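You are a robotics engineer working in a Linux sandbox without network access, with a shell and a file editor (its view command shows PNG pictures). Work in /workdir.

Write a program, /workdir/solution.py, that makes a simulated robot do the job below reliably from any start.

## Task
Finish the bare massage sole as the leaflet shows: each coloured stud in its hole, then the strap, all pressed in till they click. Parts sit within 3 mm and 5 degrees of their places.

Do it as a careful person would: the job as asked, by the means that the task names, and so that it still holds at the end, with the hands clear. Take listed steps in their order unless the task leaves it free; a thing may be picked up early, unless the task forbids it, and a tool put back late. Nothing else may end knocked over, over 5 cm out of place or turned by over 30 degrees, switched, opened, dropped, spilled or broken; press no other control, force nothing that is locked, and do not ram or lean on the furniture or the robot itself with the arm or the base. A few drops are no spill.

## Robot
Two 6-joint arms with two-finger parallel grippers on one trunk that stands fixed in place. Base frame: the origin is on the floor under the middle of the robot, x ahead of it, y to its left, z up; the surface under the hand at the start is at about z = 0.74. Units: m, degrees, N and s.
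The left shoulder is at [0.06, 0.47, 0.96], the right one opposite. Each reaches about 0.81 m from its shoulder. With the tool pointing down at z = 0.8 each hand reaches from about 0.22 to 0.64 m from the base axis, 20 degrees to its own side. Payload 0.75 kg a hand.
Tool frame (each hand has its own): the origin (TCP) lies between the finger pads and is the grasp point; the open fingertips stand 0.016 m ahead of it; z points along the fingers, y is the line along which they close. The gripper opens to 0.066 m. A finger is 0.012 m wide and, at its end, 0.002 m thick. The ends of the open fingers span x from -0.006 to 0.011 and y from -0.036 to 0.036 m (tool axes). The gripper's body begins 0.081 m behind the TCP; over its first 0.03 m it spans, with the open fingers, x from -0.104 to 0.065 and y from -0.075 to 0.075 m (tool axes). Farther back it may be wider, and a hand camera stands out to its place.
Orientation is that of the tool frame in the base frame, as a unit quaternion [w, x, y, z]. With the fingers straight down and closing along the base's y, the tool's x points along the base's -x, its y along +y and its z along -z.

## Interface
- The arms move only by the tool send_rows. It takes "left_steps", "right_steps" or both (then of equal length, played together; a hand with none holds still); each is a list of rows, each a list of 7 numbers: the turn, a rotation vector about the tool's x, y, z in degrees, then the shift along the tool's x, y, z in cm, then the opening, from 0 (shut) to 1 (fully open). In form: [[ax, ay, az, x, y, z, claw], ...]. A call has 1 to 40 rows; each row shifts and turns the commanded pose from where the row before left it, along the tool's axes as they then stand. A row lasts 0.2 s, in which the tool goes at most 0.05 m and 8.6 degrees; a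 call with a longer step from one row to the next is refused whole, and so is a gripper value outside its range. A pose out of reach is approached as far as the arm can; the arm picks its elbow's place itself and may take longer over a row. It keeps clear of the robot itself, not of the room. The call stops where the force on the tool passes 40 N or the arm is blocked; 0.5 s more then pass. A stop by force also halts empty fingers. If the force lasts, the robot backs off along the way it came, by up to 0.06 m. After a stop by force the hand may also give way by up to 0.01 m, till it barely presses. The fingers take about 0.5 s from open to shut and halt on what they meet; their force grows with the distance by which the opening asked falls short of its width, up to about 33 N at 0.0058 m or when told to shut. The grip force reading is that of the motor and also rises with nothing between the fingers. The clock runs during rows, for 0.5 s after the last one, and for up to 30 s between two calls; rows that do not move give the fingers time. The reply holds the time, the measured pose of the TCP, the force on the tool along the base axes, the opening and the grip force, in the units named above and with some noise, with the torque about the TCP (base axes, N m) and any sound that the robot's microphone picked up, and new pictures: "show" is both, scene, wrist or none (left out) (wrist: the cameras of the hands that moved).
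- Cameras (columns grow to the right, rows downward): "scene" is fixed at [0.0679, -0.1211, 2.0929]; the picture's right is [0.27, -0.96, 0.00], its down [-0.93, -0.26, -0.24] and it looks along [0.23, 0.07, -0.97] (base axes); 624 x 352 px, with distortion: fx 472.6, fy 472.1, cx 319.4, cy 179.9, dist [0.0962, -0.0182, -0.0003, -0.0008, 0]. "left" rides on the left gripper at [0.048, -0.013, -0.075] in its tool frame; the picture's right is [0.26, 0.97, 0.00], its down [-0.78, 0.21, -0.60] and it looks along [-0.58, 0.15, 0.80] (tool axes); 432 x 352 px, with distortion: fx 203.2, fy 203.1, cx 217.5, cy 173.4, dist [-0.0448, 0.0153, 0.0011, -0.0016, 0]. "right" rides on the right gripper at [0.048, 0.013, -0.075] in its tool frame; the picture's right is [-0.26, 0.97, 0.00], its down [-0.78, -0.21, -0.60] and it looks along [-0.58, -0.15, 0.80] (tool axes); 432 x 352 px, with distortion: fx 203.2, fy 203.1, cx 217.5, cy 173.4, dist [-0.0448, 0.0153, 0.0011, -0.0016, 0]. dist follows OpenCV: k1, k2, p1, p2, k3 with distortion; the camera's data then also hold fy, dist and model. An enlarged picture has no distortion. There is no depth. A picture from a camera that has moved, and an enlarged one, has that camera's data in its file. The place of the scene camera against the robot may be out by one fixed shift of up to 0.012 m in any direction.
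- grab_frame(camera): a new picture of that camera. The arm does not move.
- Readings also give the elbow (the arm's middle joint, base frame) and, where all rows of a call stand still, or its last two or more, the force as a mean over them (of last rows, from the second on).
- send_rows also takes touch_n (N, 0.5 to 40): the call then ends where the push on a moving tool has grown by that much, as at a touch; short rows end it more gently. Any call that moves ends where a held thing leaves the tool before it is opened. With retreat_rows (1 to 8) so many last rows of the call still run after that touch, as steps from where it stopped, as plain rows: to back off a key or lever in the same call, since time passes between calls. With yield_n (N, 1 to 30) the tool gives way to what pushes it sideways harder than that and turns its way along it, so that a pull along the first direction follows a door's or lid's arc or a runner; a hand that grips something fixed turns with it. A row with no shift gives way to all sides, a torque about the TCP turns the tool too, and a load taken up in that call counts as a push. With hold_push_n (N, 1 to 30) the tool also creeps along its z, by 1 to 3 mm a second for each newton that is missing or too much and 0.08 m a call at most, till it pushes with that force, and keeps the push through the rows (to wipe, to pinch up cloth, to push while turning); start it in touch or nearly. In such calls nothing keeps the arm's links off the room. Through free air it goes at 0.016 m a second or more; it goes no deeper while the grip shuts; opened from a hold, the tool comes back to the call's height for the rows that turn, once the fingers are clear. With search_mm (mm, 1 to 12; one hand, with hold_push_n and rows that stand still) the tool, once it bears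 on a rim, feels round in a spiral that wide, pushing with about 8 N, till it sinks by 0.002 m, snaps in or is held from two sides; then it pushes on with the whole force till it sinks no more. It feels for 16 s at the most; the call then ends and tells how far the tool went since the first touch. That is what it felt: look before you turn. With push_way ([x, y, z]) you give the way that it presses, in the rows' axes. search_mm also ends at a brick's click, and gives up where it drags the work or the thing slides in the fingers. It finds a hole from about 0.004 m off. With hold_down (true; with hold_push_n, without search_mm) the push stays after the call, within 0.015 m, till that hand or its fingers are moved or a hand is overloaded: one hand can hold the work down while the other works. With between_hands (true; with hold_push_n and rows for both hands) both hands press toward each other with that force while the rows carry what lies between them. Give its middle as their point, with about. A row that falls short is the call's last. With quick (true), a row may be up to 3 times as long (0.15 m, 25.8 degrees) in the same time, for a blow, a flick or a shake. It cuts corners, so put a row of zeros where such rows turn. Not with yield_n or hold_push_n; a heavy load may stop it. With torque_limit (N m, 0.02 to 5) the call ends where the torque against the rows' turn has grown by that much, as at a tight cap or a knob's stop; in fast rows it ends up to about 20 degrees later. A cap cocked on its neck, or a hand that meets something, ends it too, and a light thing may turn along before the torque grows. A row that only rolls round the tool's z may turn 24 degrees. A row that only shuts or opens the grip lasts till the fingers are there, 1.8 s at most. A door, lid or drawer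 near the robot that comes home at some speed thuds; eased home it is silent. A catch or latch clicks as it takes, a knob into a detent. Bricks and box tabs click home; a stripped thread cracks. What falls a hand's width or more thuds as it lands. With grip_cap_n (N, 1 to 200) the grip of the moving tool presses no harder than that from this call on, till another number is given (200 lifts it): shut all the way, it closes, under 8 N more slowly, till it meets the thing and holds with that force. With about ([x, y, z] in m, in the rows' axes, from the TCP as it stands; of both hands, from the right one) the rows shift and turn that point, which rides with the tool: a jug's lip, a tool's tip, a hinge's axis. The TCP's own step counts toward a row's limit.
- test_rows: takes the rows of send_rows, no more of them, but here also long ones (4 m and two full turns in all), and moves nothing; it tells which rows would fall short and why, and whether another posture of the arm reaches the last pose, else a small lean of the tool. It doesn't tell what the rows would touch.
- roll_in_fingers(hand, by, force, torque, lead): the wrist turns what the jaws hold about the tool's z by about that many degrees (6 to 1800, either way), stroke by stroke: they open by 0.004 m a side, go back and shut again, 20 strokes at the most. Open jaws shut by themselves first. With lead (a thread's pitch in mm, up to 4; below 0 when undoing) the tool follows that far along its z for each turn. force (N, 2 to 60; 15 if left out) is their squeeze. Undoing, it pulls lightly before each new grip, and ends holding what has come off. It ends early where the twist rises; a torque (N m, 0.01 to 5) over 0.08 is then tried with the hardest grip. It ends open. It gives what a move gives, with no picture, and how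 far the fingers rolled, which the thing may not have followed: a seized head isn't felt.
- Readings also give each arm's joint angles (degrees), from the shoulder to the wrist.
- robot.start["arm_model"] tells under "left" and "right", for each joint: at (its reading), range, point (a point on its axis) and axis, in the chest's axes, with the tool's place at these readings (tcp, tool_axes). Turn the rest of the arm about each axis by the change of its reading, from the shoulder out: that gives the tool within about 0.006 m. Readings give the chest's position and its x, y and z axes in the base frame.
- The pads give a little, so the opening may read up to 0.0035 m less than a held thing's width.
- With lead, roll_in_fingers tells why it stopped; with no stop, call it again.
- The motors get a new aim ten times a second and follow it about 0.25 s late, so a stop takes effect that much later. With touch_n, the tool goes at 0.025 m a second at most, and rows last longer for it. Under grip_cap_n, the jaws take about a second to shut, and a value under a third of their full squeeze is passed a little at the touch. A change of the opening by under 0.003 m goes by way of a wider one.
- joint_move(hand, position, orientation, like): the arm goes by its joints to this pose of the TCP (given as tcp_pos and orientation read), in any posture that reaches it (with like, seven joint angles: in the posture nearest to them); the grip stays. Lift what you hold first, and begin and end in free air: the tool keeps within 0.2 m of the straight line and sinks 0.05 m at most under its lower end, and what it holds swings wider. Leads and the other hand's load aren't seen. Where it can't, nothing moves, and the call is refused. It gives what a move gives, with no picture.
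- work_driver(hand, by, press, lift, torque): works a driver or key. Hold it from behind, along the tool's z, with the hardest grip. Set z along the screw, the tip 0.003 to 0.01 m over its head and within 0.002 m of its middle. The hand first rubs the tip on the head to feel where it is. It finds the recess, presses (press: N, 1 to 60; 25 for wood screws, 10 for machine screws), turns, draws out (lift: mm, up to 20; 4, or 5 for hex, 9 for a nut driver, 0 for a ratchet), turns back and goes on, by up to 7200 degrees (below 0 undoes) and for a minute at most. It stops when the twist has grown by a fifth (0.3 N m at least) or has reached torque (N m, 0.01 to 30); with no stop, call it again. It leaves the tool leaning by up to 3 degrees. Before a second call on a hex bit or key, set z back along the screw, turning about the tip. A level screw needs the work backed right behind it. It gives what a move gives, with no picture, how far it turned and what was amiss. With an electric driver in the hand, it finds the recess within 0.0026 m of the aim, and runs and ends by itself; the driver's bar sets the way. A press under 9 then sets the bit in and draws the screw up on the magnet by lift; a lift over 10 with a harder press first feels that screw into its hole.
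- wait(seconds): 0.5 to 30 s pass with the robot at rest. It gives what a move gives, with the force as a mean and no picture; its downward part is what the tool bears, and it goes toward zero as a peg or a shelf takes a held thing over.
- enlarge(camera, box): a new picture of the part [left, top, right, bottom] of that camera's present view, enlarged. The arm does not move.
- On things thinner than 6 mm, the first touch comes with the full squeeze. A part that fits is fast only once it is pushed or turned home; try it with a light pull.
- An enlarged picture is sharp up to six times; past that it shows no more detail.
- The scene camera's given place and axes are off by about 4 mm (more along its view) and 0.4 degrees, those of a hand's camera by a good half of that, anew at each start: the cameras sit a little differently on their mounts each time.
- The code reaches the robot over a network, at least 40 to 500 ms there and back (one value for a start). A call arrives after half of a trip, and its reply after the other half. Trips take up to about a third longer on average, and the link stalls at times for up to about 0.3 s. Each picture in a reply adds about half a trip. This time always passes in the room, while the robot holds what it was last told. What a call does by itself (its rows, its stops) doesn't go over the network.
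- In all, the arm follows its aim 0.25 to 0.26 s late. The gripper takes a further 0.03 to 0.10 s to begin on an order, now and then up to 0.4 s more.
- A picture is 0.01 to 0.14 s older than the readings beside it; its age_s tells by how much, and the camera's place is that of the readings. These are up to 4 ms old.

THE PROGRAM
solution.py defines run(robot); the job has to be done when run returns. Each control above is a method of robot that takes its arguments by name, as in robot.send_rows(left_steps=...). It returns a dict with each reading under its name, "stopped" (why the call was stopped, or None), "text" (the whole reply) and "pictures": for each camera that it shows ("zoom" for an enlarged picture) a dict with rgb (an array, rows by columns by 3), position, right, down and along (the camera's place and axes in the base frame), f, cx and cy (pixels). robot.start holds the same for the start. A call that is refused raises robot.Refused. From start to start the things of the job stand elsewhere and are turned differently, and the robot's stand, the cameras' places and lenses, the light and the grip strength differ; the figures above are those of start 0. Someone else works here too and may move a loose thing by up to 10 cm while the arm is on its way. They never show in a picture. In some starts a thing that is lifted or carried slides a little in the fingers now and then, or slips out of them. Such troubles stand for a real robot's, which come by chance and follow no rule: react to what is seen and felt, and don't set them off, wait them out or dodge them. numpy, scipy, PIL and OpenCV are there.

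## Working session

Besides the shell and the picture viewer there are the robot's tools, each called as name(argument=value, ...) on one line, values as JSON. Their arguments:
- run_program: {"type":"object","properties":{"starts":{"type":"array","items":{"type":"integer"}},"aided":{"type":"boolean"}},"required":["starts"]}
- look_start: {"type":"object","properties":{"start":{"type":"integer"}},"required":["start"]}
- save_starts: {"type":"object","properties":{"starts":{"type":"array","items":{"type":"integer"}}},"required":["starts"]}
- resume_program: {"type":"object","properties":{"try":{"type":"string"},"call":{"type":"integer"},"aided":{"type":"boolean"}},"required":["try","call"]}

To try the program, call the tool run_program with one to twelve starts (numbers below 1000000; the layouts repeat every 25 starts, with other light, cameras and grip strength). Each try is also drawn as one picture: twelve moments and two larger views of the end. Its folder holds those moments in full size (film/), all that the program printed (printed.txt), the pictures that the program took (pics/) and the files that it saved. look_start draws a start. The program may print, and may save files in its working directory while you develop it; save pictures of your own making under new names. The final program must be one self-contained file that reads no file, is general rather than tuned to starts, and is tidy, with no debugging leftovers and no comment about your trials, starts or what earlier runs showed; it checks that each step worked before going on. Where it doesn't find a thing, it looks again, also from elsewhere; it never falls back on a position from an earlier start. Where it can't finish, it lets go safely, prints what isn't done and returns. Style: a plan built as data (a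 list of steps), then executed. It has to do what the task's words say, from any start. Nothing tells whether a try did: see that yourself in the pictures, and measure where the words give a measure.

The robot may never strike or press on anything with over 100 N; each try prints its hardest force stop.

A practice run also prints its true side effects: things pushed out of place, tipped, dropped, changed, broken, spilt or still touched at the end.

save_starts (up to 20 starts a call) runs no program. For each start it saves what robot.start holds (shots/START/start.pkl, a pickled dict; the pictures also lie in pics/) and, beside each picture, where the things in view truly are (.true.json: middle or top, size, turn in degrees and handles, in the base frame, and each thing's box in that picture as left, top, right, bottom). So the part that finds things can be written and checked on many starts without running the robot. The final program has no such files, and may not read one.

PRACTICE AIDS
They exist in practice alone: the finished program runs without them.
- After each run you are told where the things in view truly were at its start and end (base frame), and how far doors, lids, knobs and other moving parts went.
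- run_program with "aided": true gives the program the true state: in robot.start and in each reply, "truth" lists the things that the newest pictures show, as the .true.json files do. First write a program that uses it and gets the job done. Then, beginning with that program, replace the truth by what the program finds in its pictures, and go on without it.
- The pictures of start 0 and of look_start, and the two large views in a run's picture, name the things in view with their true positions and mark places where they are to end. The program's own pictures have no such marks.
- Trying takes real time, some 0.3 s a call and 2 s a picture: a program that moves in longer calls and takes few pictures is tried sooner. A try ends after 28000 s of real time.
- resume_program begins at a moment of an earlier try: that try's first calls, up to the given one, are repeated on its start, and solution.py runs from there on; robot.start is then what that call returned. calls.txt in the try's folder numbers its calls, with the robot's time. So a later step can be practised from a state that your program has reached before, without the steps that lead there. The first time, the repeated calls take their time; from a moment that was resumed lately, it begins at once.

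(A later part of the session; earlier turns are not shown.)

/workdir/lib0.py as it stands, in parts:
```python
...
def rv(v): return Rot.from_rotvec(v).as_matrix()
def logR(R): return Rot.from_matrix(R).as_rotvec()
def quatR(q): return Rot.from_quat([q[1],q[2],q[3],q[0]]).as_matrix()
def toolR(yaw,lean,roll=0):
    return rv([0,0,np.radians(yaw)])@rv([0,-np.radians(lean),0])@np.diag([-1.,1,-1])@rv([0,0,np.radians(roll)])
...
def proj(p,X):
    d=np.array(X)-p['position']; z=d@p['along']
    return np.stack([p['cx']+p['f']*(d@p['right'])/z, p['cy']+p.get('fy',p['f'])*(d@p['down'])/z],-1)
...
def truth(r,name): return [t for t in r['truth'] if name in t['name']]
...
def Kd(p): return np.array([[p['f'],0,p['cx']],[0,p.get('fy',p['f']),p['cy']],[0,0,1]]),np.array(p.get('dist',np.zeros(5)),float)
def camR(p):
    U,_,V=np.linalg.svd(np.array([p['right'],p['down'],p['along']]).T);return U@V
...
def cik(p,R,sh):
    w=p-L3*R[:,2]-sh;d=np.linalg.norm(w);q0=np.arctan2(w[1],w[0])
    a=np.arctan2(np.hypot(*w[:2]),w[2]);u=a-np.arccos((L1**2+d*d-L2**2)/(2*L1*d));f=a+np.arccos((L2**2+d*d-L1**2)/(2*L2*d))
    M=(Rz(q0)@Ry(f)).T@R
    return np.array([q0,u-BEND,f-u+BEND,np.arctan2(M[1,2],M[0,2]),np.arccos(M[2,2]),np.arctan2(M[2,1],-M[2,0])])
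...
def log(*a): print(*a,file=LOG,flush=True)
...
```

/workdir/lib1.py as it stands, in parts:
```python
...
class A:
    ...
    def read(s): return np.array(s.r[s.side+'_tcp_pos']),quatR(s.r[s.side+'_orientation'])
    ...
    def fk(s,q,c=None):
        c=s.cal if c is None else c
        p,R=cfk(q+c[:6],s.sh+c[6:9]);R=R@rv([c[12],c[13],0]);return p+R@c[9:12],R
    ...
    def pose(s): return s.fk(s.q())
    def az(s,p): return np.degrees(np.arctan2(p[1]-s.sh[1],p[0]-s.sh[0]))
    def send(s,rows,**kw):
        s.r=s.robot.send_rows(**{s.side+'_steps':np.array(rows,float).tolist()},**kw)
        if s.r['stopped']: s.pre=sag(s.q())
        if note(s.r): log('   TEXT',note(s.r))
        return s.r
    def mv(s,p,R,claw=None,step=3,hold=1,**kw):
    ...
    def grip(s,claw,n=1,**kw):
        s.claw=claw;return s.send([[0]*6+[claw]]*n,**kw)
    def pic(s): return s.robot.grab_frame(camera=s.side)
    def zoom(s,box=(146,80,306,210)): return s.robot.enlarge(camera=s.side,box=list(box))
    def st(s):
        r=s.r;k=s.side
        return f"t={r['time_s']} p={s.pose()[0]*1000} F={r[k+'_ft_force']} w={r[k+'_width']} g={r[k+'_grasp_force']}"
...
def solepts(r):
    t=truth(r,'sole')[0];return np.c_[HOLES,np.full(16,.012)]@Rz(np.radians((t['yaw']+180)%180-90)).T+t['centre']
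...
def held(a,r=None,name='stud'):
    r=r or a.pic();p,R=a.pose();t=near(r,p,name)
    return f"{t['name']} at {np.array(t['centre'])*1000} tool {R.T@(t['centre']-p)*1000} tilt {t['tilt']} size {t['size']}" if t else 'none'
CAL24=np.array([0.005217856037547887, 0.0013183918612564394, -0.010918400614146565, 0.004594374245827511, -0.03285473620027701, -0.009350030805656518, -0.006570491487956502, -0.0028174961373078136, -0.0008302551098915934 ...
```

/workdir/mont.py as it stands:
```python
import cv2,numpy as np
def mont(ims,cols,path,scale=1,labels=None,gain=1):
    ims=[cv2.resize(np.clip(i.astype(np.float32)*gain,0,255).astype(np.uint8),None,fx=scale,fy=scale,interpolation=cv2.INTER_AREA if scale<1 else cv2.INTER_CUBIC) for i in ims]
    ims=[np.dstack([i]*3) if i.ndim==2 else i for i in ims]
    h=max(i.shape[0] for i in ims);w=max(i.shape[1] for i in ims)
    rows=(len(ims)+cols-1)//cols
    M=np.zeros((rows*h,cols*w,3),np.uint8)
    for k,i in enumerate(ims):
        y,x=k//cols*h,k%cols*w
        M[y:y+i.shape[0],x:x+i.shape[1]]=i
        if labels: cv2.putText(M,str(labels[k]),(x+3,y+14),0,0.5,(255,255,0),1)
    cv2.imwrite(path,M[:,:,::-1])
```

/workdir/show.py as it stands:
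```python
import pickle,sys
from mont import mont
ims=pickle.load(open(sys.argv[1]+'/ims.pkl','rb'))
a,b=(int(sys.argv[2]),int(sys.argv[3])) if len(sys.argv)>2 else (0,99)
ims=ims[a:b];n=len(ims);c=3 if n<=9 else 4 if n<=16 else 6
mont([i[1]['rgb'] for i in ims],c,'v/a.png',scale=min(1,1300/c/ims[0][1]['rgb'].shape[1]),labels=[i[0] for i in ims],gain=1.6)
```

View /workdir/v/a.png

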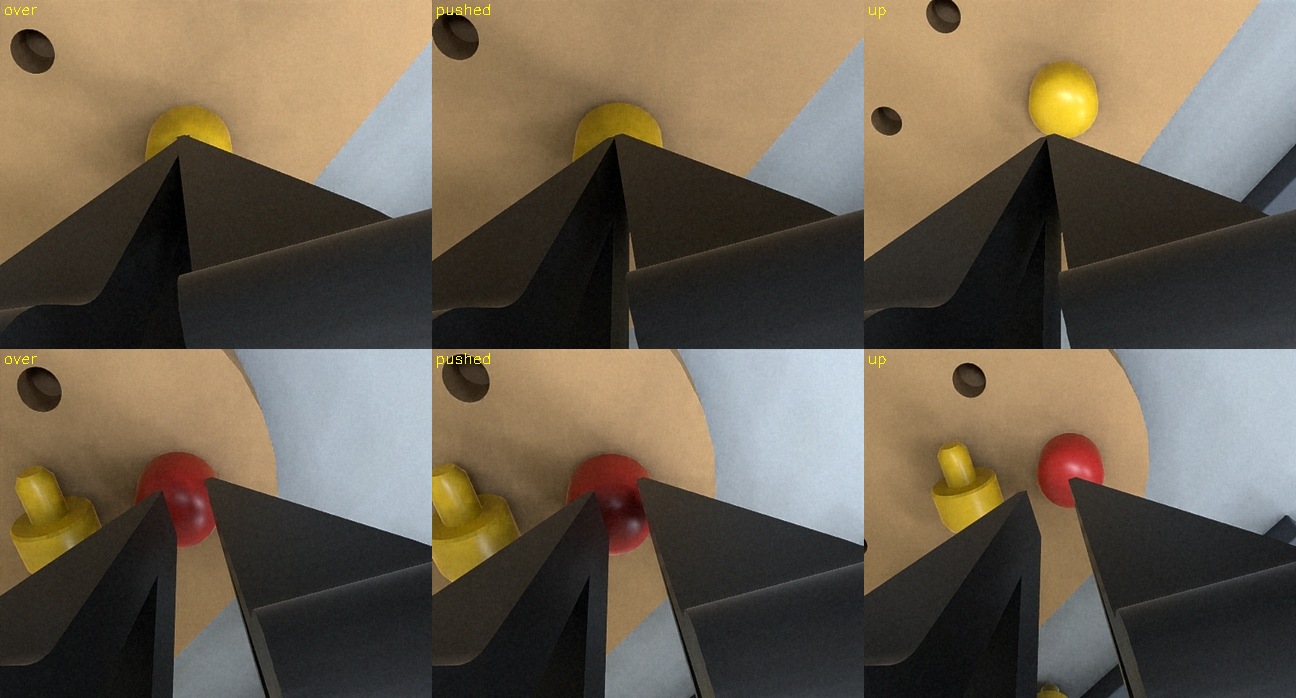

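```bash
cd /workdir && ls runs/017_start24; cat > e7.py <<'EOF'
def run(robot):
    L,R=A(robot,'left'),A(robot,'right');ims=[];R.cal=CAL24
    log(robot.start['text']);log(list(robot.start))
    def snap(tag):
        z=R.zoom();ims.append((tag,z['pictures']['zoom'],R.r));log(tag,R.st(),'\n      ',held(R,z))
    for xy,claw in (((.333,-.121),.45),):
        s=np.array([*xy,.766+.015]);Q=toolR(R.az(s)-70,0)
        for d in (.04,.02,.01,.005,0): e=R.mv(s+(0,0,d),Q,claw=claw)
        snap('over')
        R.grip(0,3,grip_cap_n=10);snap('grip')
        for k in range(10):
            R.send([[0,0,0,0,0,-.4,0]]);log(R.st(),held(R),truth(R.r,'sole'))
            if R.r['stopped']:break
        log(R.r['text']);snap('pulled')
    pickle.dump(ims,open('ims.pkl','wb'))
EOF
cat lib0.py lib1.py e7.py > solution.py
```

```text
calls.txt
film
film.png
ims.pkl
log.txt
pics
printed.txt
solution.py
```

resume_program(try="016_start24", call=104, aided=true)

```text
start 24: the program ran to its end; ended at 177 s after 29 calls; force stops 0; side effects: massage stud is still touched; picture: runs/018_start24/film.png
truly, at the start (base frame, m): bare massage sole middle [0.442, -0.144, 0.752], turned -90.0 degrees; red stud middle [0.275, -0.092, 0.752], turned -53.0 degrees; green stud middle [0.397, 0.135, 0.752], turned 167.0 degrees; white stud middle [0.292, 0.052, 0.752], turned 136.0 degrees; yellow stud middle [0.284, -0.038, 0.752], turned -175.0 degrees; red stud middle [0.281, 0.146, 0.752], turned 33.0 degrees; green stud middle [0.455, 0.135, 0.752], turned 23.0 degrees; yellow stud middle [0.277, 0.001, 0.752], turned 76.0 degrees; red stud middle [0.505, 0.142, 0.752], turned -177.0 degrees; green stud middle [0.59, -0.059, 0.752], turned 103.0 degrees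; white stud middle [0.474, -0.016, 0.756], turned -90.0 degrees; yellow stud middle [0.547, -0.06, 0.752], turned -80.0 degrees; yellow stud middle [0.43, -0.054, 0.752], turned -41.0 degrees; slipper strap middle [0.572, 0.017, 0.772], turned -87.0 degrees; shelf support middle [0.342, 0.223, 0.746], turned 95.0 degrees; shelf support middle [0.438, 0.223, 0.746], turned 86.0 degrees
truly, at the end (base frame, m): bare massage sole middle [0.439, -0.144, 0.752], turned -90.0 degrees; red stud middle [0.331, -0.125, 0.788], turned -74.0 degrees; green stud middle [0.397, 0.135, 0.752], turned 167.0 degrees; white stud middle [0.292, 0.052, 0.752], turned 136.0 degrees; yellow stud middle [0.349, -0.144, 0.773], turned 143.0 degrees; red stud middle [0.281, 0.146, 0.752], turned 33.0 degrees; green stud middle [0.455, 0.135, 0.752], turned 23.0 degrees; red stud middle [0.505, 0.142, 0.752], turned -177.0 degrees; green stud middle [0.59, -0.059, 0.752], turned 103.0 degrees; white stud middle [0.474, -0.016, 0.756], turned -90.0 degrees; yellow stud middle [0.547, -0.06, 0.752], turned -80.0 degrees; yellow stud middle [0.43, -0.054, 0.752], turned -41.0 degrees; slipper strap middle [0.572, 0.017, 0.772], turned -87.0 degrees; finished massage slipper middle [0.46, -0.284, 0.78], turned -92.0 degrees; display base middle [0.495, 0.565, 0.751], turned -90.0 degrees; bottle shelf middle [0.335, 0.565, 0.749], turned -89.0 degrees
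```

```bash
cd /workdir && d=$(ls -d runs/* | tail -1); cat $d/log.txt | cut -c1-600; python3 show.py $d 0 18
```

```text
time_s: 146.8
left_tcp_pos: [0.4476, 0.6006, 0.9991]
left_orientation: [0.0, -0.175, 0.984, -0.007]
left_ft_force: [0.6, 0.4, 0.1]
left_moment: [0.01, -0.01, 0.03]
left_width: 0.0661
left_grasp_force: 0.1
left_joint angles: [-19.0, 10.4, 0.0, 88.3, 0.8, 81.4, 1.0]
left_elbow: [0.1671, 0.507, 1.2439]
right_tcp_pos: [0.4004, -0.1353, 0.8248]
right_orientation: [-0.031, -0.382, 0.924, -0.018]
right_ft_force: [-1.5, -1.1, -8.6]
right_moment: [0.3, -0.19, -0.1]
right_width: 0.0325
right_grasp_force: 0.1
right_joint angles: [44.8, 36.7, 0.0, 81.3, -0.7, 66.2, 0.1]
right_elbow: [0.221, -0.3102, 1.1648]
right joints allow a turn about the tool's z of: [170.0, -170.0]
chest position: [-0.0, 0.0002, 0.9601]
chest axes: [[1.0, 0.0, 0.0], [0.0, 1.0, 0.0], [0.0, 0.0, 1.0]]
stops so far: 1, the hardest at 44 N
['stopped', 'text', 'time_s', 'left_tcp_pos', 'left_orientation', 'left_ft_force', 'left_moment', 'left_width', 'left_grasp_force', 'left_joint angles', 'left_elbow', 'right_tcp_pos', 'right_orientation', 'right_ft_force', 'right_moment', 'right_width', 'right_grasp_force', 'right_joint angles', 'right_elbow', "right joints allow a turn about the tool's z of", 'chest position', 'chest axes', 'stops so far', 'truth', 'pictures', 'arm_model']
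over t=155.2 p=[ 332.56 -121.74  781.17] F=[-7.1, -6.7, 4.4] w=0.0297 g=0.1 
       red stud at [ 333. -121.  766.] tool [-0.18  0.84 15.17] tilt 0 size [0.018, 0.018, 0.024]
grip t=158.0 p=[ 334.   -122.56  780.04] F=[-4.4, -6.1, 5.1] w=0.0171 g=9.5 
       red stud at [ 333. -121.  766.] tool [ 1.42  1.22 14.04] tilt 0 size [0.018, 0.018, 0.024]
t=159.8 p=[ 334.1  -122.46  780.05] F=[-1.3, -2.1, 0.3] w=0.0171 g=9.2 red stud at [ 333. -121.  766.] tool [ 1.48  1.09 14.04] tilt 0 size [0.018, 0.018, 0.024] [{'name': 'bare massage sole', 'centre': [0.442, -0.142, 0.752], 'size': [0.113, 0.275, 0.024], 'yaw': -92.0, 'tilt': 0, 'foot_top_z': [0.74, 0.764]}]
t=161.6 p=[ 333.49 -123.66  780.19] F=[-1.0, -2.4, -4.4] w=0.0171 g=9.4 red stud at [ 332. -122.  766.] tool [ 1.9   1.26 14.19] tilt 1 size [0.018, 0.018, 0.024] [{'name': 'bare massage sole', 'centre': [0.442, -0.142, 0.752], 'size': [0.113, 0.275, 0.024], 'yaw': -92.0, 'tilt': 0, 'foot_top_z': [0.74, 0.764]}]
t=163.3 p=[ 332.48 -124.58  780.34] F=[-0.8, -1.1, -5.1] w=0.0171 g=9.8 red stud at [ 331. -123.  767.] tool [ 1.83  1.25 13.33] tilt 1 size [0.018, 0.018, 0.024] [{'name': 'bare massage sole', 'centre': [0.441, -0.142, 0.752], 'size': [0.113, 0.275, 0.024], 'yaw': -91.0, 'tilt': 0, 'foot_top_z': [0.74, 0.764]}]
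t=165.0 p=[ 331.46 -125.99  780.75] F=[-1.8, -2.6, -7.0] w=0.0171 g=9.4 red stud at [ 331. -125.  767.] tool [ 0.64  1.16 13.73] tilt 2 size [0.018, 0.018, 0.024] [{'name': 'bare massage sole', 'centre': [0.44, -0.143, 0.752], 'size': [0.113, 0.275, 0.024], 'yaw': -91.0, 'tilt': 0, 'foot_top_z': [0.74, 0.764]}]
t=166.8 p=[ 330.87 -126.91  781.71] F=[0.9, 2.1, -10.0] w=0.0171 g=9.3 red stud at [ 330. -125.  768.] tool [ 1.26  1.97 13.67] tilt 2 size [0.018, 0.018, 0.024] [{'name': 'bare massage sole', 'centre': [0.439, -0.143, 0.752], 'size': [0.113, 0.275, 0.024], 'yaw': -90.0, 'tilt': 0, 'foot_top_z': [0.74, 0.764]}]
t=168.5 p=[ 330.15 -127.83  784.37] F=[-0.7, -0.2, -10.3] w=0.0171 g=9.5 red stud at [ 330. -127.  772.] tool [ 0.23  1.2  12.33] tilt 2 size [0.018, 0.018, 0.024] [{'name': 'bare massage sole', 'centre': [0.439, -0.144, 0.752], 'size': [0.113, 0.275, 0.024], 'yaw': -90.0, 'tilt': 0, 'foot_top_z': [0.74, 0.764]}]
t=170.4 p=[ 330.55 -127.75  789.61] F=[-0.4, -1.0, -9.3] w=0.0171 g=9.1 red stud at [ 330. -126.  776.] tool [ 0.86  1.98 13.56] tilt 2 size [0.018, 0.018, 0.024] [{'name': 'bare massage sole', 'centre': [0.439, -0.144, 0.752], 'size': [0.113, 0.275, 0.024], 'yaw': -90.0, 'tilt': 0, 'foot_top_z': [0.74, 0.764]}]
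t=172.1 p=[ 330.12 -127.75  792.51] F=[-1.6, -2.0, -9.9] w=0.0171 g=9.6 red stud at [ 330. -127.  779.] tool [ 0.16  1.18 13.47] tilt 2 size [0.018, 0.018, 0.024] [{'name': 'bare massage sole', 'centre': [0.439, -0.144, 0.752], 'size': [0.113, 0.275, 0.024], 'yaw': -90.0, 'tilt': 0, 'foot_top_z': [0.74, 0.764]}]
t=173.8 p=[ 330.5  -127.16  796.13] F=[-1.6, -1.8, -9.9] w=0.0171 g=9.3 red stud at [ 330. -126.  783.] tool [ 0.65  1.44 13.09] tilt 2 size [0.018, 0.018, 0.024] [{'name': 'bare massage sole', 'centre': [0.439, -0.144, 0.752], 'size': [0.113, 0.275, 0.024], 'yaw': -90.0, 'tilt': 0, 'foot_top_z': [0.74, 0.764]}]
t=175.6 p=[ 331.28 -126.47  801.39] F=[1.6, 3.7, -9.1] w=0.0171 g=9.1 red stud at [ 331. -125.  788.] tool [ 0.55  1.76 13.35] tilt 2 size [0.018, 0.018, 0.024] [{'name': 'bare massage sole', 'centre': [0.439, -0.144, 0.752], 'size': [0.113, 0.275, 0.024], 'yaw': -90.0, 'tilt': 0, 'foot_top_z': [0.74, 0.764]}]
time_s: 175.6
left_tcp_pos: [0.4476, 0.6006, 0.999]
left_orientation: [0.0, -0.175, 0.984, -0.007]
left_ft_force: [0.2, 0.2, 0.0]
left_moment: [-0.01, -0.02, 0.01]
left_width: 0.0661
left_grasp_force: 0.0
left_joint angles: [-19.0, 10.4, 0.0, 88.3, 0.8, 81.4, 1.0]
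left_elbow: [0.1671, 0.507, 1.2439]
right_tcp_pos: [0.3334, -0.1332, 0.802]
right_orientation: [-0.02, 0.159, 0.986, -0.034]
right_ft_force: [1.6, 3.7, -9.1]
right_moment: [0.33, -0.23, 0.0]
right_width: 0.0171
right_grasp_force: 9.1
right_joint angles: [50.9, 32.2, 0.0, 94.9, 0.1, 57.4, 69.3]
right_elbow: [0.1919, -0.3071, 1.182]
right joints allow a turn about the tool's z of: [100.0, -240.0]
chest position: [-0.0, 0.0002, 0.9601]
chest axes: [[1.0, 0.0, 0.0], [0.0, 1.0, 0.0], [0.0, 0.0, 1.0]]
stops so far: 1, the hardest at 44 N
pulled t=175.6 p=[ 331.28 -126.47  801.39] F=[1.6, 3.7, -9.1] w=0.0171 g=9.1 
       red stud at [ 331. -125.  788.] tool [ 0.55  1.76 13.35] tilt 2 size [0.018, 0.018, 0.024]
```

```bash
cd /workdir && cat > e6.py <<'EOF'
def run(robot):
    L,R=A(robot,'left'),A(robot,'right');ims=[];R.cal=CAL24
    def snap(tag):
        z=R.zoom();ims.append((tag,z['pictures']['zoom'],R.r));log(tag,R.st(),'\n      ',held(R,z))
    for xy,h,mode in (((.284,-.038),10,2),((.275,-.092),7,0)):
        s=np.array([*xy,.752]);Q=toolR(R.az(s),0);off=np.array([.001,.0033,.016])
        g=s-Q@off
        R.mv(g+(0,0,.07),Q,claw=.6);R.mv(g+(0,0,.035),Q)
        for d in (.015,.005,0): e=R.mv(g+(0,0,d),Q)
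        R.grip(0,2);snap('closed')
        R.mv(g+(0,0,.07),Q)
        P=solepts(robot.grab_frame(camera='scene'))
        Q=toolR(R.az(P[h]),0);t=P[h]+(0,0,.012)-Q@off
        R.mv(t+(0,0,.05),Q)
        for d in (.02,.01,.005,.003): e=R.mv(t+(0,0,d),Q)
        log('hole',P[h]*1000);snap('over')
        if mode==0: R.send([[0]*7]*5,hold_push_n=20,search_mm=5)
        if mode==2:
            for k in range(18):
                R.send([[0,0,0,0.04,0,.2,0]]);log(R.st(),held(R))
                if R.r['stopped']:break
        snap('pushed');log(R.r['text'])
        R.mv(*R.pose());R.grip(.5,2);snap('open')
        R.mv(t+(0,0,.06),Q);snap('up')
    pickle.dump(ims,open('ims.pkl','wb'))
EOF
cat lib0.py lib1.py e6.py > solution.py
```

```text
(no output)
```

resume_program(try="016_start24", call=7, aided=true)

```text
start 24: the program ran to its end; ended at 113 s after 79 calls; force stops 0; side effects: none; picture: runs/019_start24/film.png
truly, at the start (base frame, m): bare massage sole middle [0.442, -0.144, 0.752], turned -90.0 degrees; red stud middle [0.275, -0.092, 0.752], turned -53.0 degrees; green stud middle [0.397, 0.135, 0.752], turned 167.0 degrees; white stud middle [0.292, 0.052, 0.752], turned 136.0 degrees; yellow stud middle [0.284, -0.038, 0.752], turned -175.0 degrees; red stud middle [0.281, 0.146, 0.752], turned 33.0 degrees; green stud middle [0.455, 0.135, 0.752], turned 23.0 degrees; yellow stud middle [0.277, 0.001, 0.752], turned 76.0 degrees; red stud middle [0.505, 0.142, 0.752], turned -177.0 degrees; green stud middle [0.59, -0.059, 0.752], turned 103.0 degrees; white stud middle [0.474, -0.016, 0.756], turned -90.0 degrees; yellow stud middle [0.547, -0.06, 0.752], turned -80.0 degrees; yellow stud middle [0.43, -0.054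, 0.752], turned -41.0 degrees; slipper strap middle [0.572, 0.017, 0.772], turned -87.0 degrees; shelf support middle [0.342, 0.223, 0.746], turned 95.0 degrees; shelf support middle [0.438, 0.223, 0.746], turned 86.0 degrees
truly, at the end (base frame, m): bare massage sole middle [0.44, -0.146, 0.752], turned -88.0 degrees; red stud middle [0.393, -0.127, 0.766], turned -68.0 degrees; green stud middle [0.397, 0.135, 0.752], turned 167.0 degrees; white stud middle [0.292, 0.052, 0.752], turned 136.0 degrees; yellow stud middle [0.338, -0.123, 0.776], turned 172.0 degrees; red stud middle [0.281, 0.146, 0.752], turned 33.0 degrees; green stud middle [0.455, 0.135, 0.752], turned 23.0 degrees; yellow stud middle [0.277, 0.001, 0.752], turned 76.0 degrees; red stud middle [0.505, 0.142, 0.752], turned -177.0 degrees; green stud middle [0.59, -0.059, 0.752], turned 103.0 degrees; white stud middle [0.474, -0.016, 0.756], turned -90.0 degrees; yellow stud middle [0.547, -0.06, 0.752], turned -80.0 degrees; yellow stud middle [0.43, -0.054, 0.752], turned -41.0 degrees; slipper strap middle [0.572, 0.017, 0.772], turned -87.0 degrees; finished massage slipper middle [0.46, -0.284, 0.78], turned -92.0 degrees; display base middle [0.495, 0.565, 0.751], turned -90.0 degrees
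```

```bash
cd /workdir && d=$(ls -d runs/* | tail -1); cat $d/log.txt | grep -v '^left\|^chest\|^right_[tofmwgje]' | cut -c1-220; python3 show.py $d 0 18
```

```text
closed t=33.0 p=[287.5  -39.04 768.08] F=[2.8, 4.3, 9.2] w=0.0165 g=33.1 
       yellow stud at [284. -37. 752.] tool [-0.15  4.03 16.09] tilt 0 size [0.018, 0.018, 0.024]
hole [ 335. -127.  764.]
over t=43.5 p=[ 340.16 -125.96  796.71] F=[2.2, 3.7, 5.9] w=0.0165 g=32.8 
       yellow stud at [ 337. -125.  780.] tool [ 1.42  3.1  16.69] tilt 0 size [0.018, 0.018, 0.024]
t=45.2 p=[ 339.67 -126.35  794.7 ] F=[2.2, 2.7, 5.1] w=0.0165 g=32.9 yellow stud at [ 336. -125.  778.] tool [ 1.43  3.75 16.68] tilt 0 size [0.018, 0.018, 0.024]
t=47.0 p=[ 339.38 -127.05  793.39] F=[2.6, 3.1, 5.5] w=0.0165 g=32.7 yellow stud at [ 336. -126.  776.] tool [ 1.5   3.34 17.37] tilt 0 size [0.018, 0.018, 0.024]
t=48.8 p=[ 339.5  -127.05  792.51] F=[2.8, 3.3, 9.3] w=0.0165 g=33.2 yellow stud at [ 336. -125.  776.] tool [ 0.82  4.04 16.5 ] tilt 1 size [0.018, 0.018, 0.024]
t=50.5 p=[ 340.   -126.74  792.24] F=[5.9, 8.9, 13.5] w=0.0165 g=33.0 yellow stud at [ 337. -125.  776.] tool [ 0.81  3.48 16.22] tilt 1 size [0.018, 0.018, 0.024]
t=52.3 p=[ 340.61 -126.34  792.28] F=[7.7, 8.1, 17.6] w=0.0165 g=33.4 yellow stud at [ 337. -125.  776.] tool [ 1.58  3.7  16.24] tilt 1 size [0.018, 0.018, 0.024]
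t=54.1 p=[ 341.32 -126.63  792.31] F=[6.4, 7.3, 16.8] w=0.0165 g=32.6 yellow stud at [ 338. -125.  776.] tool [ 1.23  3.69 16.27] tilt 1 size [0.018, 0.018, 0.024]
t=56.0 p=[ 341.63 -126.53  792.33] F=[3.7, 4.9, 18.9] w=0.0165 g=33.1 yellow stud at [ 338. -124.  776.] tool [ 0.76  4.48 16.3 ] tilt 1 size [0.018, 0.018, 0.024]
t=57.8 p=[ 342.64 -125.82  792.19] F=[5.7, 7.5, 19.7] w=0.0165 g=33.0 yellow stud at [ 339. -124.  776.] tool [ 1.42  4.05 16.13] tilt 1 size [0.018, 0.018, 0.024]
t=59.5 p=[ 343.24 -125.21  792.36] F=[8.2, 7.0, 21.6] w=0.0165 g=33.2 yellow stud at [ 340. -123.  776.] tool [ 1.    4.01 16.31] tilt 1 size [0.018, 0.018, 0.024]
t=61.3 p=[ 343.23 -124.59  792.21] F=[9.8, 8.8, 23.5] w=0.0165 g=33.1 yellow stud at [ 340. -122.  775.] tool [ 0.85  4.26 17.16] tilt 1 size [0.018, 0.018, 0.024]
t=63.1 p=[ 343.55 -124.09  792.16] F=[8.2, 7.9, 24.2] w=0.0165 g=33.0 yellow stud at [ 340. -122.  775.] tool [ 1.52  4.17 17.08] tilt 0 size [0.018, 0.018, 0.024]
t=64.8 p=[ 344.06 -123.49  791.89] F=[6.1, 6.5, 26.0] w=0.0165 g=33.3 yellow stud at [ 341. -121.  775.] tool [ 0.97  4.03 16.85] tilt 1 size [0.018, 0.018, 0.024]
t=66.5 p=[ 344.37 -122.88  791.65] F=[5.2, 6.7, 27.3] w=0.0165 g=33.1 yellow stud at [ 341. -120.  775.] tool [ 0.96  4.5  16.61] tilt 1 size [0.018, 0.018, 0.024]
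t=68.3 p=[ 344.46 -122.57  791.37] F=[1.8, 0.7, 28.1] w=0.0165 g=32.6 yellow stud at [ 341. -120.  775.] tool [ 1.28  4.4  16.3 ] tilt 1 size [0.018, 0.018, 0.024]
t=70.1 p=[ 344.37 -122.28  791.18] F=[-0.5, -1.4, 29.9] w=0.0165 g=33.0 yellow stud at [ 341. -120.  775.] tool [ 1.45  4.11 16.1 ] tilt 1 size [0.018, 0.018, 0.024]
t=71.9 p=[ 344.96 -121.67  790.5 ] F=[3.3, 4.8, 29.1] w=0.0165 g=33.1 yellow stud at [ 342. -119.  775.] tool [ 0.9   4.06 15.46] tilt 2 size [0.018, 0.018, 0.024]
t=73.6 p=[ 344.87 -120.96  789.66] F=[3.5, 2.6, 29.6] w=0.0168 g=33.6 yellow stud at [ 342. -119.  775.] tool [ 1.44  3.53 14.58] tilt 3 size [0.018, 0.018, 0.024]
t=75.3 p=[ 345.28 -120.95  789.07] F=[3.4, 1.8, 31.1] w=0.0165 g=33.1 yellow stud at [ 342. -118.  775.] tool [ 0.89  4.47 14.03] tilt 3 size [0.018, 0.018, 0.024]
pushed t=75.3 p=[ 345.28 -120.95  789.07] F=[3.4, 1.8, 31.1] w=0.0165 g=33.1 
       yellow stud at [ 342. -118.  775.] tool [ 0.89  4.47 14.03] tilt 3 size [0.018, 0.018, 0.024]
time_s: 75.3
right joints allow a turn about the tool's z of: [170.0, -170.0]
open t=79.5 p=[ 342.01 -124.05  779.53] F=[0.4, 1.4, 16.4] w=0.0322 g=0.1 
       yellow stud at [ 341. -119.  776.] tool [-3.09  3.95  3.71] tilt 0 size [0.018, 0.018, 0.024]
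up t=81.9 p=[ 331.26 -135.99  827.92] F=[-1.6, -1.1, -9.7] w=0.0325 g=0.2 
       yellow stud at [ 338. -123.  776.] tool [-17.47   2.92  50.96] tilt 0 size [0.018, 0.018, 0.024]
closed t=91.4 p=[278.78 -91.63 768.31] F=[-0.7, -2.3, 4.8] w=0.0165 g=32.6 
       red stud at [274. -92. 752.] tool [ 2.79  3.97 16.29] tilt 0 size [0.018, 0.018, 0.024]
hole [ 394.36 -127.55  764.  ]
over t=102.2 p=[ 396.45 -129.02  794.19] F=[-13.1, -13.0, 2.5] w=0.0165 g=33.0 
       red stud at [ 392. -130.  777.] tool [ 3.74  2.44 17.22] tilt 1 size [0.018, 0.018, 0.024]
   TEXT the right tool went since the first touch: [0.0012, 0.0021, -0.0105] | heard: snap | stopped in row 5 (right hand): it sank and bears again, or is held from two sides; the commanded pose is now the measured one
pushed t=106.2 p=[ 398.7  -126.06  782.07] F=[4.8, 5.1, 3.0] w=0.0165 g=32.6 
       red stud at [ 393. -127.  766.] tool [ 4.79  3.36 16.04] tilt 1 size [0.018, 0.018, 0.024]
time_s: 106.2
right joints allow a turn about the tool's z of: [170.0, -170.0]
the right tool went since the first touch: [0.0012, 0.0021, -0.0105]
heard: snap
stopped in row 5 (right hand): it sank and bears again, or is held from two sides; the commanded pose is now the measured one
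open t=110.2 p=[ 398.68 -126.34  782.08] F=[5.1, 4.6, 0.4] w=0.0325 g=0.1 
       red stud at [ 393. -127.  766.] tool [ 4.61  3.62 16.03] tilt 0 size [0.018, 0.018, 0.024]
up t=112.5 p=[ 395.84 -131.41  852.11] F=[-2.2, -0.6, -9.2] w=0.0325 g=0.0 
       red stud at [ 393. -127.  766.] tool [-1.5   4.65 86.13] tilt 0 size [0.018, 0.018, 0.024]
```

```bash
cd /workdir
python3 - <<'EOF'
import pickle,numpy as np
for i in list(range(27))+[50]:
    s=pickle.load(open(f'/workdir/shots/{i}/start.pkl','rb'))
    if i%4==0: print(i,s['chest position'],np.round(s['arm_model']['right']['point'][1],4),np.round(s['arm_model']['left']['point'][1],4),s['left_tcp_pos'],s['right_tcp_pos'])
EOF
cat > e8.py <<'EOF'
def lookat(a,X,yaw,lean,d,half):
    Q=toolR(yaw,lean);a.mv(np.array(X)-Q@(np.array([.048,.013*(1 if a.side=='right' else -1),-.075])+d*np.array([-.33,-.1 if a.side=='right' else .1,.94])),Q,claw=1,hold=3)
    r=a.pic();p=r['pictures'][a.side];P,R=a.pose();rp,rR=a.read()
    u,v=proj(p,rp+rR@R.T@(X-P));w=half/d*203;u=np.clip(u,w,432-w);v=np.clip(v,w*.815,352-w*.815)
    return r,a.zoom([int(u-w),int(v-w*.815),int(u+w),int(v+w*.815)])
def run(robot):
    L,R=A(robot,'left'),A(robot,'right');ims=[];R.cal=CAL24
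    for tag,X,dy,lean,d,half in [('red',(.275,-.092,.752),0,50,.15,.028),('white',(.292,.052,.752),-20,45,.18,.032),('white',(.292,.052,.752),0,10,.16,.03),
         ('wr',(.474,-.016,.756),0,30,.18,.032),('strap',(.572,.017,.772),0,30,.22,.07),('strap',(.572,.017,.772),-40,50,.25,.07),('strap',(.572,.017,.772),0,55,.24,.07),('strap',(.572,.017,.772),35,50,.25,.07),
         ('rack',(.405,.03,.754),0,10,.26,.14),('sole',(.442,-.144,.764),-40,-15,.26,.17)]:
        r,z=lookat(R,X,R.az(X)+dy,lean,d,half);ims.append((tag,z['pictures']['zoom'],z))
    pickle.dump(ims,open('ims.pkl','wb'))
EOF
cat lib0.py lib1.py e8.py > solution.py
```

```text
0 [-0.0, 0.0001, 0.9599] [ 0.06 -0.47  0.  ] [0.06 0.47 0.  ] [0.363, 0.2082, 1.0062] [0.3276, -0.1339, 1.0065]
4 [0.0001, 0.0001, 0.9602] [ 0.06 -0.47  0.  ] [0.06 0.47 0.  ] [0.3463, 0.0716, 0.9823] [0.3457, -0.3172, 1.079]
8 [0.0001, -0.0001, 0.9601] [ 0.06 -0.47  0.  ] [0.06 0.47 0.  ] [0.3366, 0.1107, 1.0281] [0.3157, -0.161, 1.0445]
12 [-0.0001, 0.0001, 0.9602] [ 0.06 -0.47  0.  ] [0.06 0.47 0.  ] [0.3244, 0.1419, 1.0291] [0.3167, -0.158, 1.0471]
16 [0.0001, -0.0, 0.96] [ 0.06 -0.47  0.  ] [0.06 0.47 0.  ] [0.2872, 0.0427, 1.0434] [0.3629, -0.2669, 1.0347]
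20 [-0.0001, -0.0, 0.96] [ 0.06 -0.47  0.  ] [0.06 0.47 0.  ] [0.4724, 0.3573, 0.9817] [0.3429, -0.0853, 0.9883]
24 [-0.0, 0.0002, 0.9601] [ 0.06 -0.47  0.  ] [0.06 0.47 0.  ] [0.3339, 0.1183, 1.0348] [0.3503, -0.2286, 1.0872]
```

resume_program(try="016_start24", call=7, aided=true)

```text
start 24: the program ran to its end; ended at 75 s after 30 calls; force stops 0; side effects: none; picture: runs/020_start24/film.png
truly, at the start (base frame, m): bare massage sole middle [0.442, -0.144, 0.752], turned -90.0 degrees; red stud middle [0.275, -0.092, 0.752], turned -53.0 degrees; green stud middle [0.397, 0.135, 0.752], turned 167.0 degrees; white stud middle [0.292, 0.052, 0.752], turned 136.0 degrees; yellow stud middle [0.284, -0.038, 0.752], turned -175.0 degrees; red stud middle [0.281, 0.146, 0.752], turned 33.0 degrees; green stud middle [0.455, 0.135, 0.752], turned 23.0 degrees; yellow stud middle [0.277, 0.001, 0.752], turned 76.0 degrees; red stud middle [0.505, 0.142, 0.752], turned -177.0 degrees; green stud middle [0.59, -0.059, 0.752], turned 103.0 degrees; white stud middle [0.474, -0.016, 0.756], turned -90.0 degrees; yellow stud middle [0.547, -0.06, 0.752], turned -80.0 degrees; yellow stud middle [0.43, -0.054, 0.752], turned -41.0 degrees; slipper strap middle [0.572, 0.017, 0.772], turned -87.0 degrees; shelf support middle [0.342, 0.223, 0.746], turned 95.0 degrees; shelf support middle [0.438, 0.223, 0.746], turned 86.0 degrees
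truly, at the end (base frame, m): bare massage sole middle [0.435, -0.124, 0.752], turned -85.0 degrees; red stud middle [0.275, -0.092, 0.752], turned -53.0 degrees; green stud middle [0.397, 0.135, 0.752], turned 167.0 degrees; white stud middle [0.292, 0.052, 0.752], turned 136.0 degrees; yellow stud middle [0.284, -0.038, 0.752], turned -175.0 degrees; red stud middle [0.281, 0.146, 0.752], turned 33.0 degrees; green stud middle [0.455, 0.135, 0.752], turned 23.0 degrees; yellow stud middle [0.277, 0.001, 0.752], turned 76.0 degrees; red stud middle [0.505, 0.142, 0.752], turned -177.0 degrees; green stud middle [0.59, -0.059, 0.752], turned 103.0 degrees; white stud middle [0.474, -0.016, 0.756], turned -90.0 degrees; yellow stud middle [0.547, -0.06, 0.752], turned -80.0 degrees; yellow stud middle [0.43, -0.054, 0.752], turned -41.0 degrees; slipper strap middle [0.572, 0.017, 0.772], turned -87.0 degrees; finished massage slipper middle [0.46, -0.284, 0.78], turned -92.0 degrees; display base middle [0.495, 0.565, 0.751], turned -90.0 degrees
```

```bash
cd /workdir && d=$(ls -d runs/* | tail -1); cat $d/log.txt | cut -c1-220; python3 show.py $d 0 9
```

```text
   TEXT right hand out of reach, approached as far as the arm can: row 32 (row 32: the arm would meet the robot's body; short by 0.022 m and 5.0 degrees)
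   TEXT right hand out of reach, approached as far as the arm can: row 1 (row 1: the arm would meet the robot's body; short by 0.029 m and 8.0 degrees)
   TEXT right hand out of reach, approached as far as the arm can: row 1 (row 1: the arm would meet the robot's body; short by 0.028 m and 6.0 degrees)
   TEXT right hand out of reach, approached as far as the arm can: row 1 (row 1: the arm would meet the robot's body; short by 0.021 m and 6.0 degrees)
```

View /workdir/v/a.png

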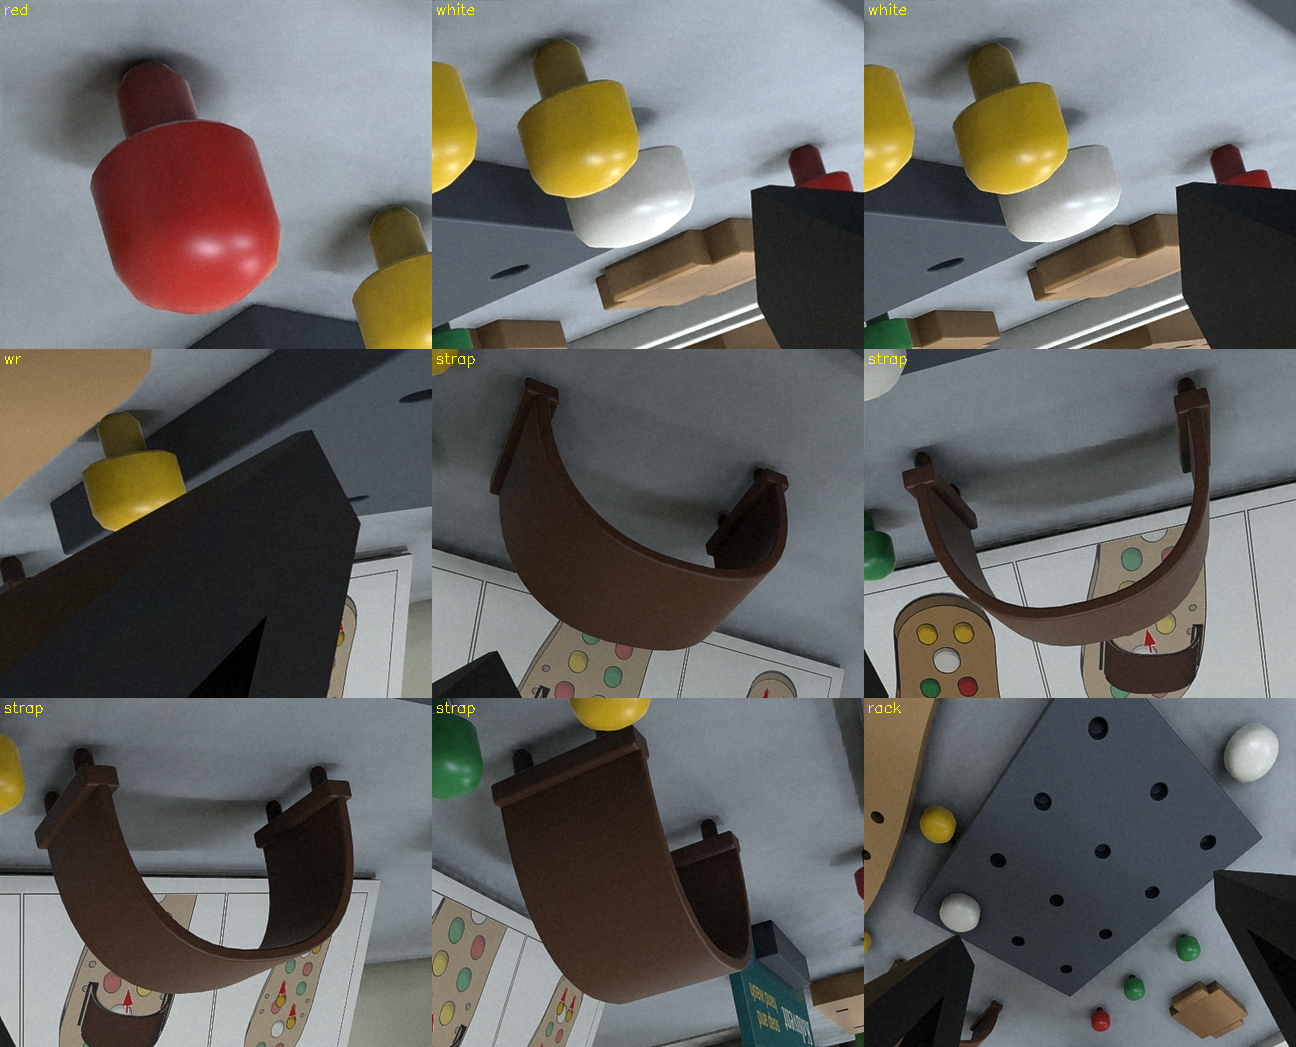

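```bash
cd /workdir && cat > dev.py <<'EOF'
exec(open('lib0.py').read());exec(open('lib1.py').read())
from mont import mont
from scipy import ndimage as ndi
class FR:
    def __init__(s,r): s.start=r
class V:
    def __init__(s,r,key,side,cal):
        p=r['pictures'][key];a=A(FR(r),side);a.cal=cal;P,R=a.pose();rp,rR=a.read()
        s.R=R@rR.T@camR(p);s.t=P+R@rR.T@(p['position']-rp);s.K,s.d=Kd(p);s.rgb=p['rgb']
    def proj(s,X):
        c=(X-s.t)@s.R;return c[...,:2]/c[...,2:]*s.K[[0,1],[0,1]]+s.K[:2,2]
def ring(prof,n=48):
    a=np.arange(n)*2*np.pi/n
    return np.array([[r*np.cos(a),r*np.sin(a),z+0*a] for r,z in prof]).transpose(0,2,1)
EOF
cat > b1.py <<'EOF'
from dev import *
ims=pickle.load(open('runs/020_start24/ims.pkl','rb'))
print(list(ims[0][2]))
v=V(ims[0][2],'zoom','right',CAL24);f=v.rgb.astype('f4');m=(f[...,0]-f[...,2])/f.sum(2)>.12
l,n=ndi.label(m);m=ndi.binary_fill_holes(l==l[200,180])
c=max(cv2.findContours(m.astype('u1'),0,1)[0],key=len)[:,0].astype(float)
def hulls(x):
    X=np.r_[x[:2],740]
    R=rv(np.r_[x[2:4],0]*.01)
    peg=[(x[4],0),(4,x[5]),(4,10)];head=[(9-x[6],10),(9,10+x[6]),(9,x[7]),(x[8],x[9]),(x[10],x[11]),(0,24)]
    return [cv2.convexHull(v.proj((ring(p).reshape(-1,3)@R.T+X+(0,0,x[12]))/1000).astype('f4')) for p in (peg,head)]
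def res(x):
    H=hulls(x);return np.r_[[max(cv2.pointPolygonTest(h,tuple(p),True) for h in H)-.5 for p in c],x[2:4]*.3]
x=least_squares(res,[275,-92,0,0,2.5,1.5,.3,18,7,22,3.5,23.5,0],diff_step=None,jac=lambda x:np.array([(res(x+d)-res(x-d))/.04 for d in np.eye(13)*.02]).T,loss='soft_l1');print(x.x,x.fun.std())
im=cv2.resize(v.rgb,None,fx=3,fy=3)
for h in hulls(x.x): cv2.polylines(im,[((h+.5)*3).astype('i4')],True,(0,255,0))
mont([im],1,'v/a.png',gain=1.6)
EOF
python3 b1.py
```

```text
['stopped', 'text', '5.43 times; it has an f, cx and cy of its own', 'truth', 'pictures']Traceback (most recent call last):
  File "/workdir/b1.py", line 4, in <module>
    v=V(ims[0][2],'zoom','right',CAL24);f=v.rgb.astype('f4');m=(f[...,0]-f[...,2])/f.sum(2)>.12
  File "/workdir/dev.py", line 8, in __init__
    p=r['pictures'][key];a=A(FR(r),side);a.cal=cal;P,R=a.pose();rp,rR=a.read()
                           ~^^^^^^^^^^^^
  File "<string>", line 13, in __init__
KeyError: 'right_width'
```

```bash
cd /workdir && cat > b0.py <<'EOF'
from dev import *
np.set_printoptions(precision=5)
ims=pickle.load(open('runs/020_start24/ims.pkl','rb'))
print({k:v for k,v in ims[0][1].items() if k!='rgb'});print(ims[0][2]['text'])
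s,o=pickle.load(open('runs/008_start5/e2.pkl','rb'))
for side in ('left','right'):
    M=[];T=[]
    for sd,r in o['cal']:
        if sd!=side:continue
        p=r['pictures'][sd];R=quatR(r[sd+'_orientation']);M.append(R.T@camR(p));T.append(R.T@(p['position']-r[sd+'_tcp_pos']))
    print(np.mean(M,0),np.std(M,0).max(),np.mean(T,0),np.std(T,0),logR(np.mean(M,0)),Rot.from_matrix(np.mean(M,0)).as_euler('ZXZ',degrees=True))
print({k:v for k,v in p.items() if k!='rgb'})
EOF
python3 b0.py
```

```text
{'position': array([ 0.2086, -0.1804,  0.8151]), 'right': array([-0.7453,  0.5997,  0.2913]), 'down': array([ 0.2305, -0.1781,  0.9566]), 'along': array([ 0.6256,  0.7801, -0.0054]), 'f': 1103.5, 'cx': 384.2, 'cy': 707.0, 'age_s': 0.047}
5.43 times; it has an f, cx and cy of its own
[[ 0.25592 -0.77555 -0.57709]
 [ 0.9667   0.20511  0.15305]
 [-0.00033 -0.59704  0.80221]] 0.0010261021678045865 [ 0.04806 -0.0123  -0.07504] [0.00043 0.00063 0.00019] [-0.54435 -0.41856  1.26437] [-104.85314   36.65825 -179.96858]
[[-0.2569  -0.77554 -0.57666]
 [ 0.96644 -0.20611 -0.15335]
 [ 0.00007 -0.5967   0.80246]] 0.0010627671024990035 [ 0.04759  0.01259 -0.07551] [0.00023 0.0002  0.00013] [-0.44796 -0.58273  1.76008] [-75.1084   36.63402 179.99311]
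{'position': array([ 0.5476, -0.231 ,  0.8539]), 'right': array([ 0.8547,  0.3824, -0.351 ]), 'down': array([0.0986, 0.5444, 0.833 ]), 'along': array([ 0.5097, -0.7466,  0.4276]), 'f': 203.2, 'cx': 217.5, 'cy': 173.4, 'fy': 203.1, 'dist': array([-0.0448,  0.0153,  0.0011, -0.0016,  0.    ]), 'model': 'radial', 'age_s': 0.098}
```

```bash
cd /workdir && cat > dev.py <<'EOF'
exec(open('lib0.py').read());exec(open('lib1.py').read())
from mont import mont
from scipy import ndimage as ndi
MOUNT={'left':(np.array([.0476,-.0126,-.0753]),Rot.from_euler('ZXZ',[-104.87,36.65,180],degrees=True).as_matrix()),'right':(np.array([.0476,.0126,-.0753]),Rot.from_euler('ZXZ',[-75.13,36.65,180],degrees=True).as_matrix())}
class V:
    def __init__(s,p,side,cal):
        a=A.__new__(A);a.sh=np.array([.06,.47 if side=='left' else -.47,.96]);a.cal=cal;t,M=MOUNT[side]
        rR=camR(p)@M.T;P,R=a.fk(cik(p['position']-rR@t,rR,a.sh))
        s.R=R@M;s.t=P+R@t;s.K,s.d=Kd(p);s.rgb=p['rgb']
    def proj(s,X):
        c=(X-s.t)@s.R;return c[...,:2]/c[...,2:]*s.K[[0,1],[0,1]]+s.K[:2,2]
def ring(prof,n=48):
    a=np.arange(n)*2*np.pi/n
    return np.array([[r*np.cos(a),r*np.sin(a),z+0*a] for r,z in prof]).transpose(0,2,1)
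EOF
sed -i "s/V(ims\[0\]\[2\],'zoom',/V(ims[0][1],/" b1.py; python3 b1.py; python3 - <<'EOF'
from dev import *
for side in ('left','right'):
    O=[]
    for i in range(27):
        r=pickle.load(open(f'shots/{i}/start.pkl','rb'));p=r['pictures'][side];R=quatR(r[side+'_orientation']);O.append(np.r_[R.T@(p['position']-r[side+'_tcp_pos'])*1000,np.degrees(logR(MOUNT[side][1].T@R.T@camR(p)))])
    print(np.mean(O,0),np.std(O,0))
EOF
```

```text
['stopped', 'text', '5.43 times; it has an f, cx and cy of its own', 'truth', 'pictures']
[286.06 -86.33  19.9  -19.45  -3.56  -4.86  -0.76  19.56   6.96  21.4    3.31  23.07  -2.97] 7.598246901738894
[ 47.9  -12.8  -74.99   0.03   0.01   0.05] [0.59 0.59 0.16 0.07 0.06 0.06]
[ 47.81  12.61 -75.09   0.01   0.01  -0.03] [0.39 0.44 0.17 0.07 0.06 0.07]
```

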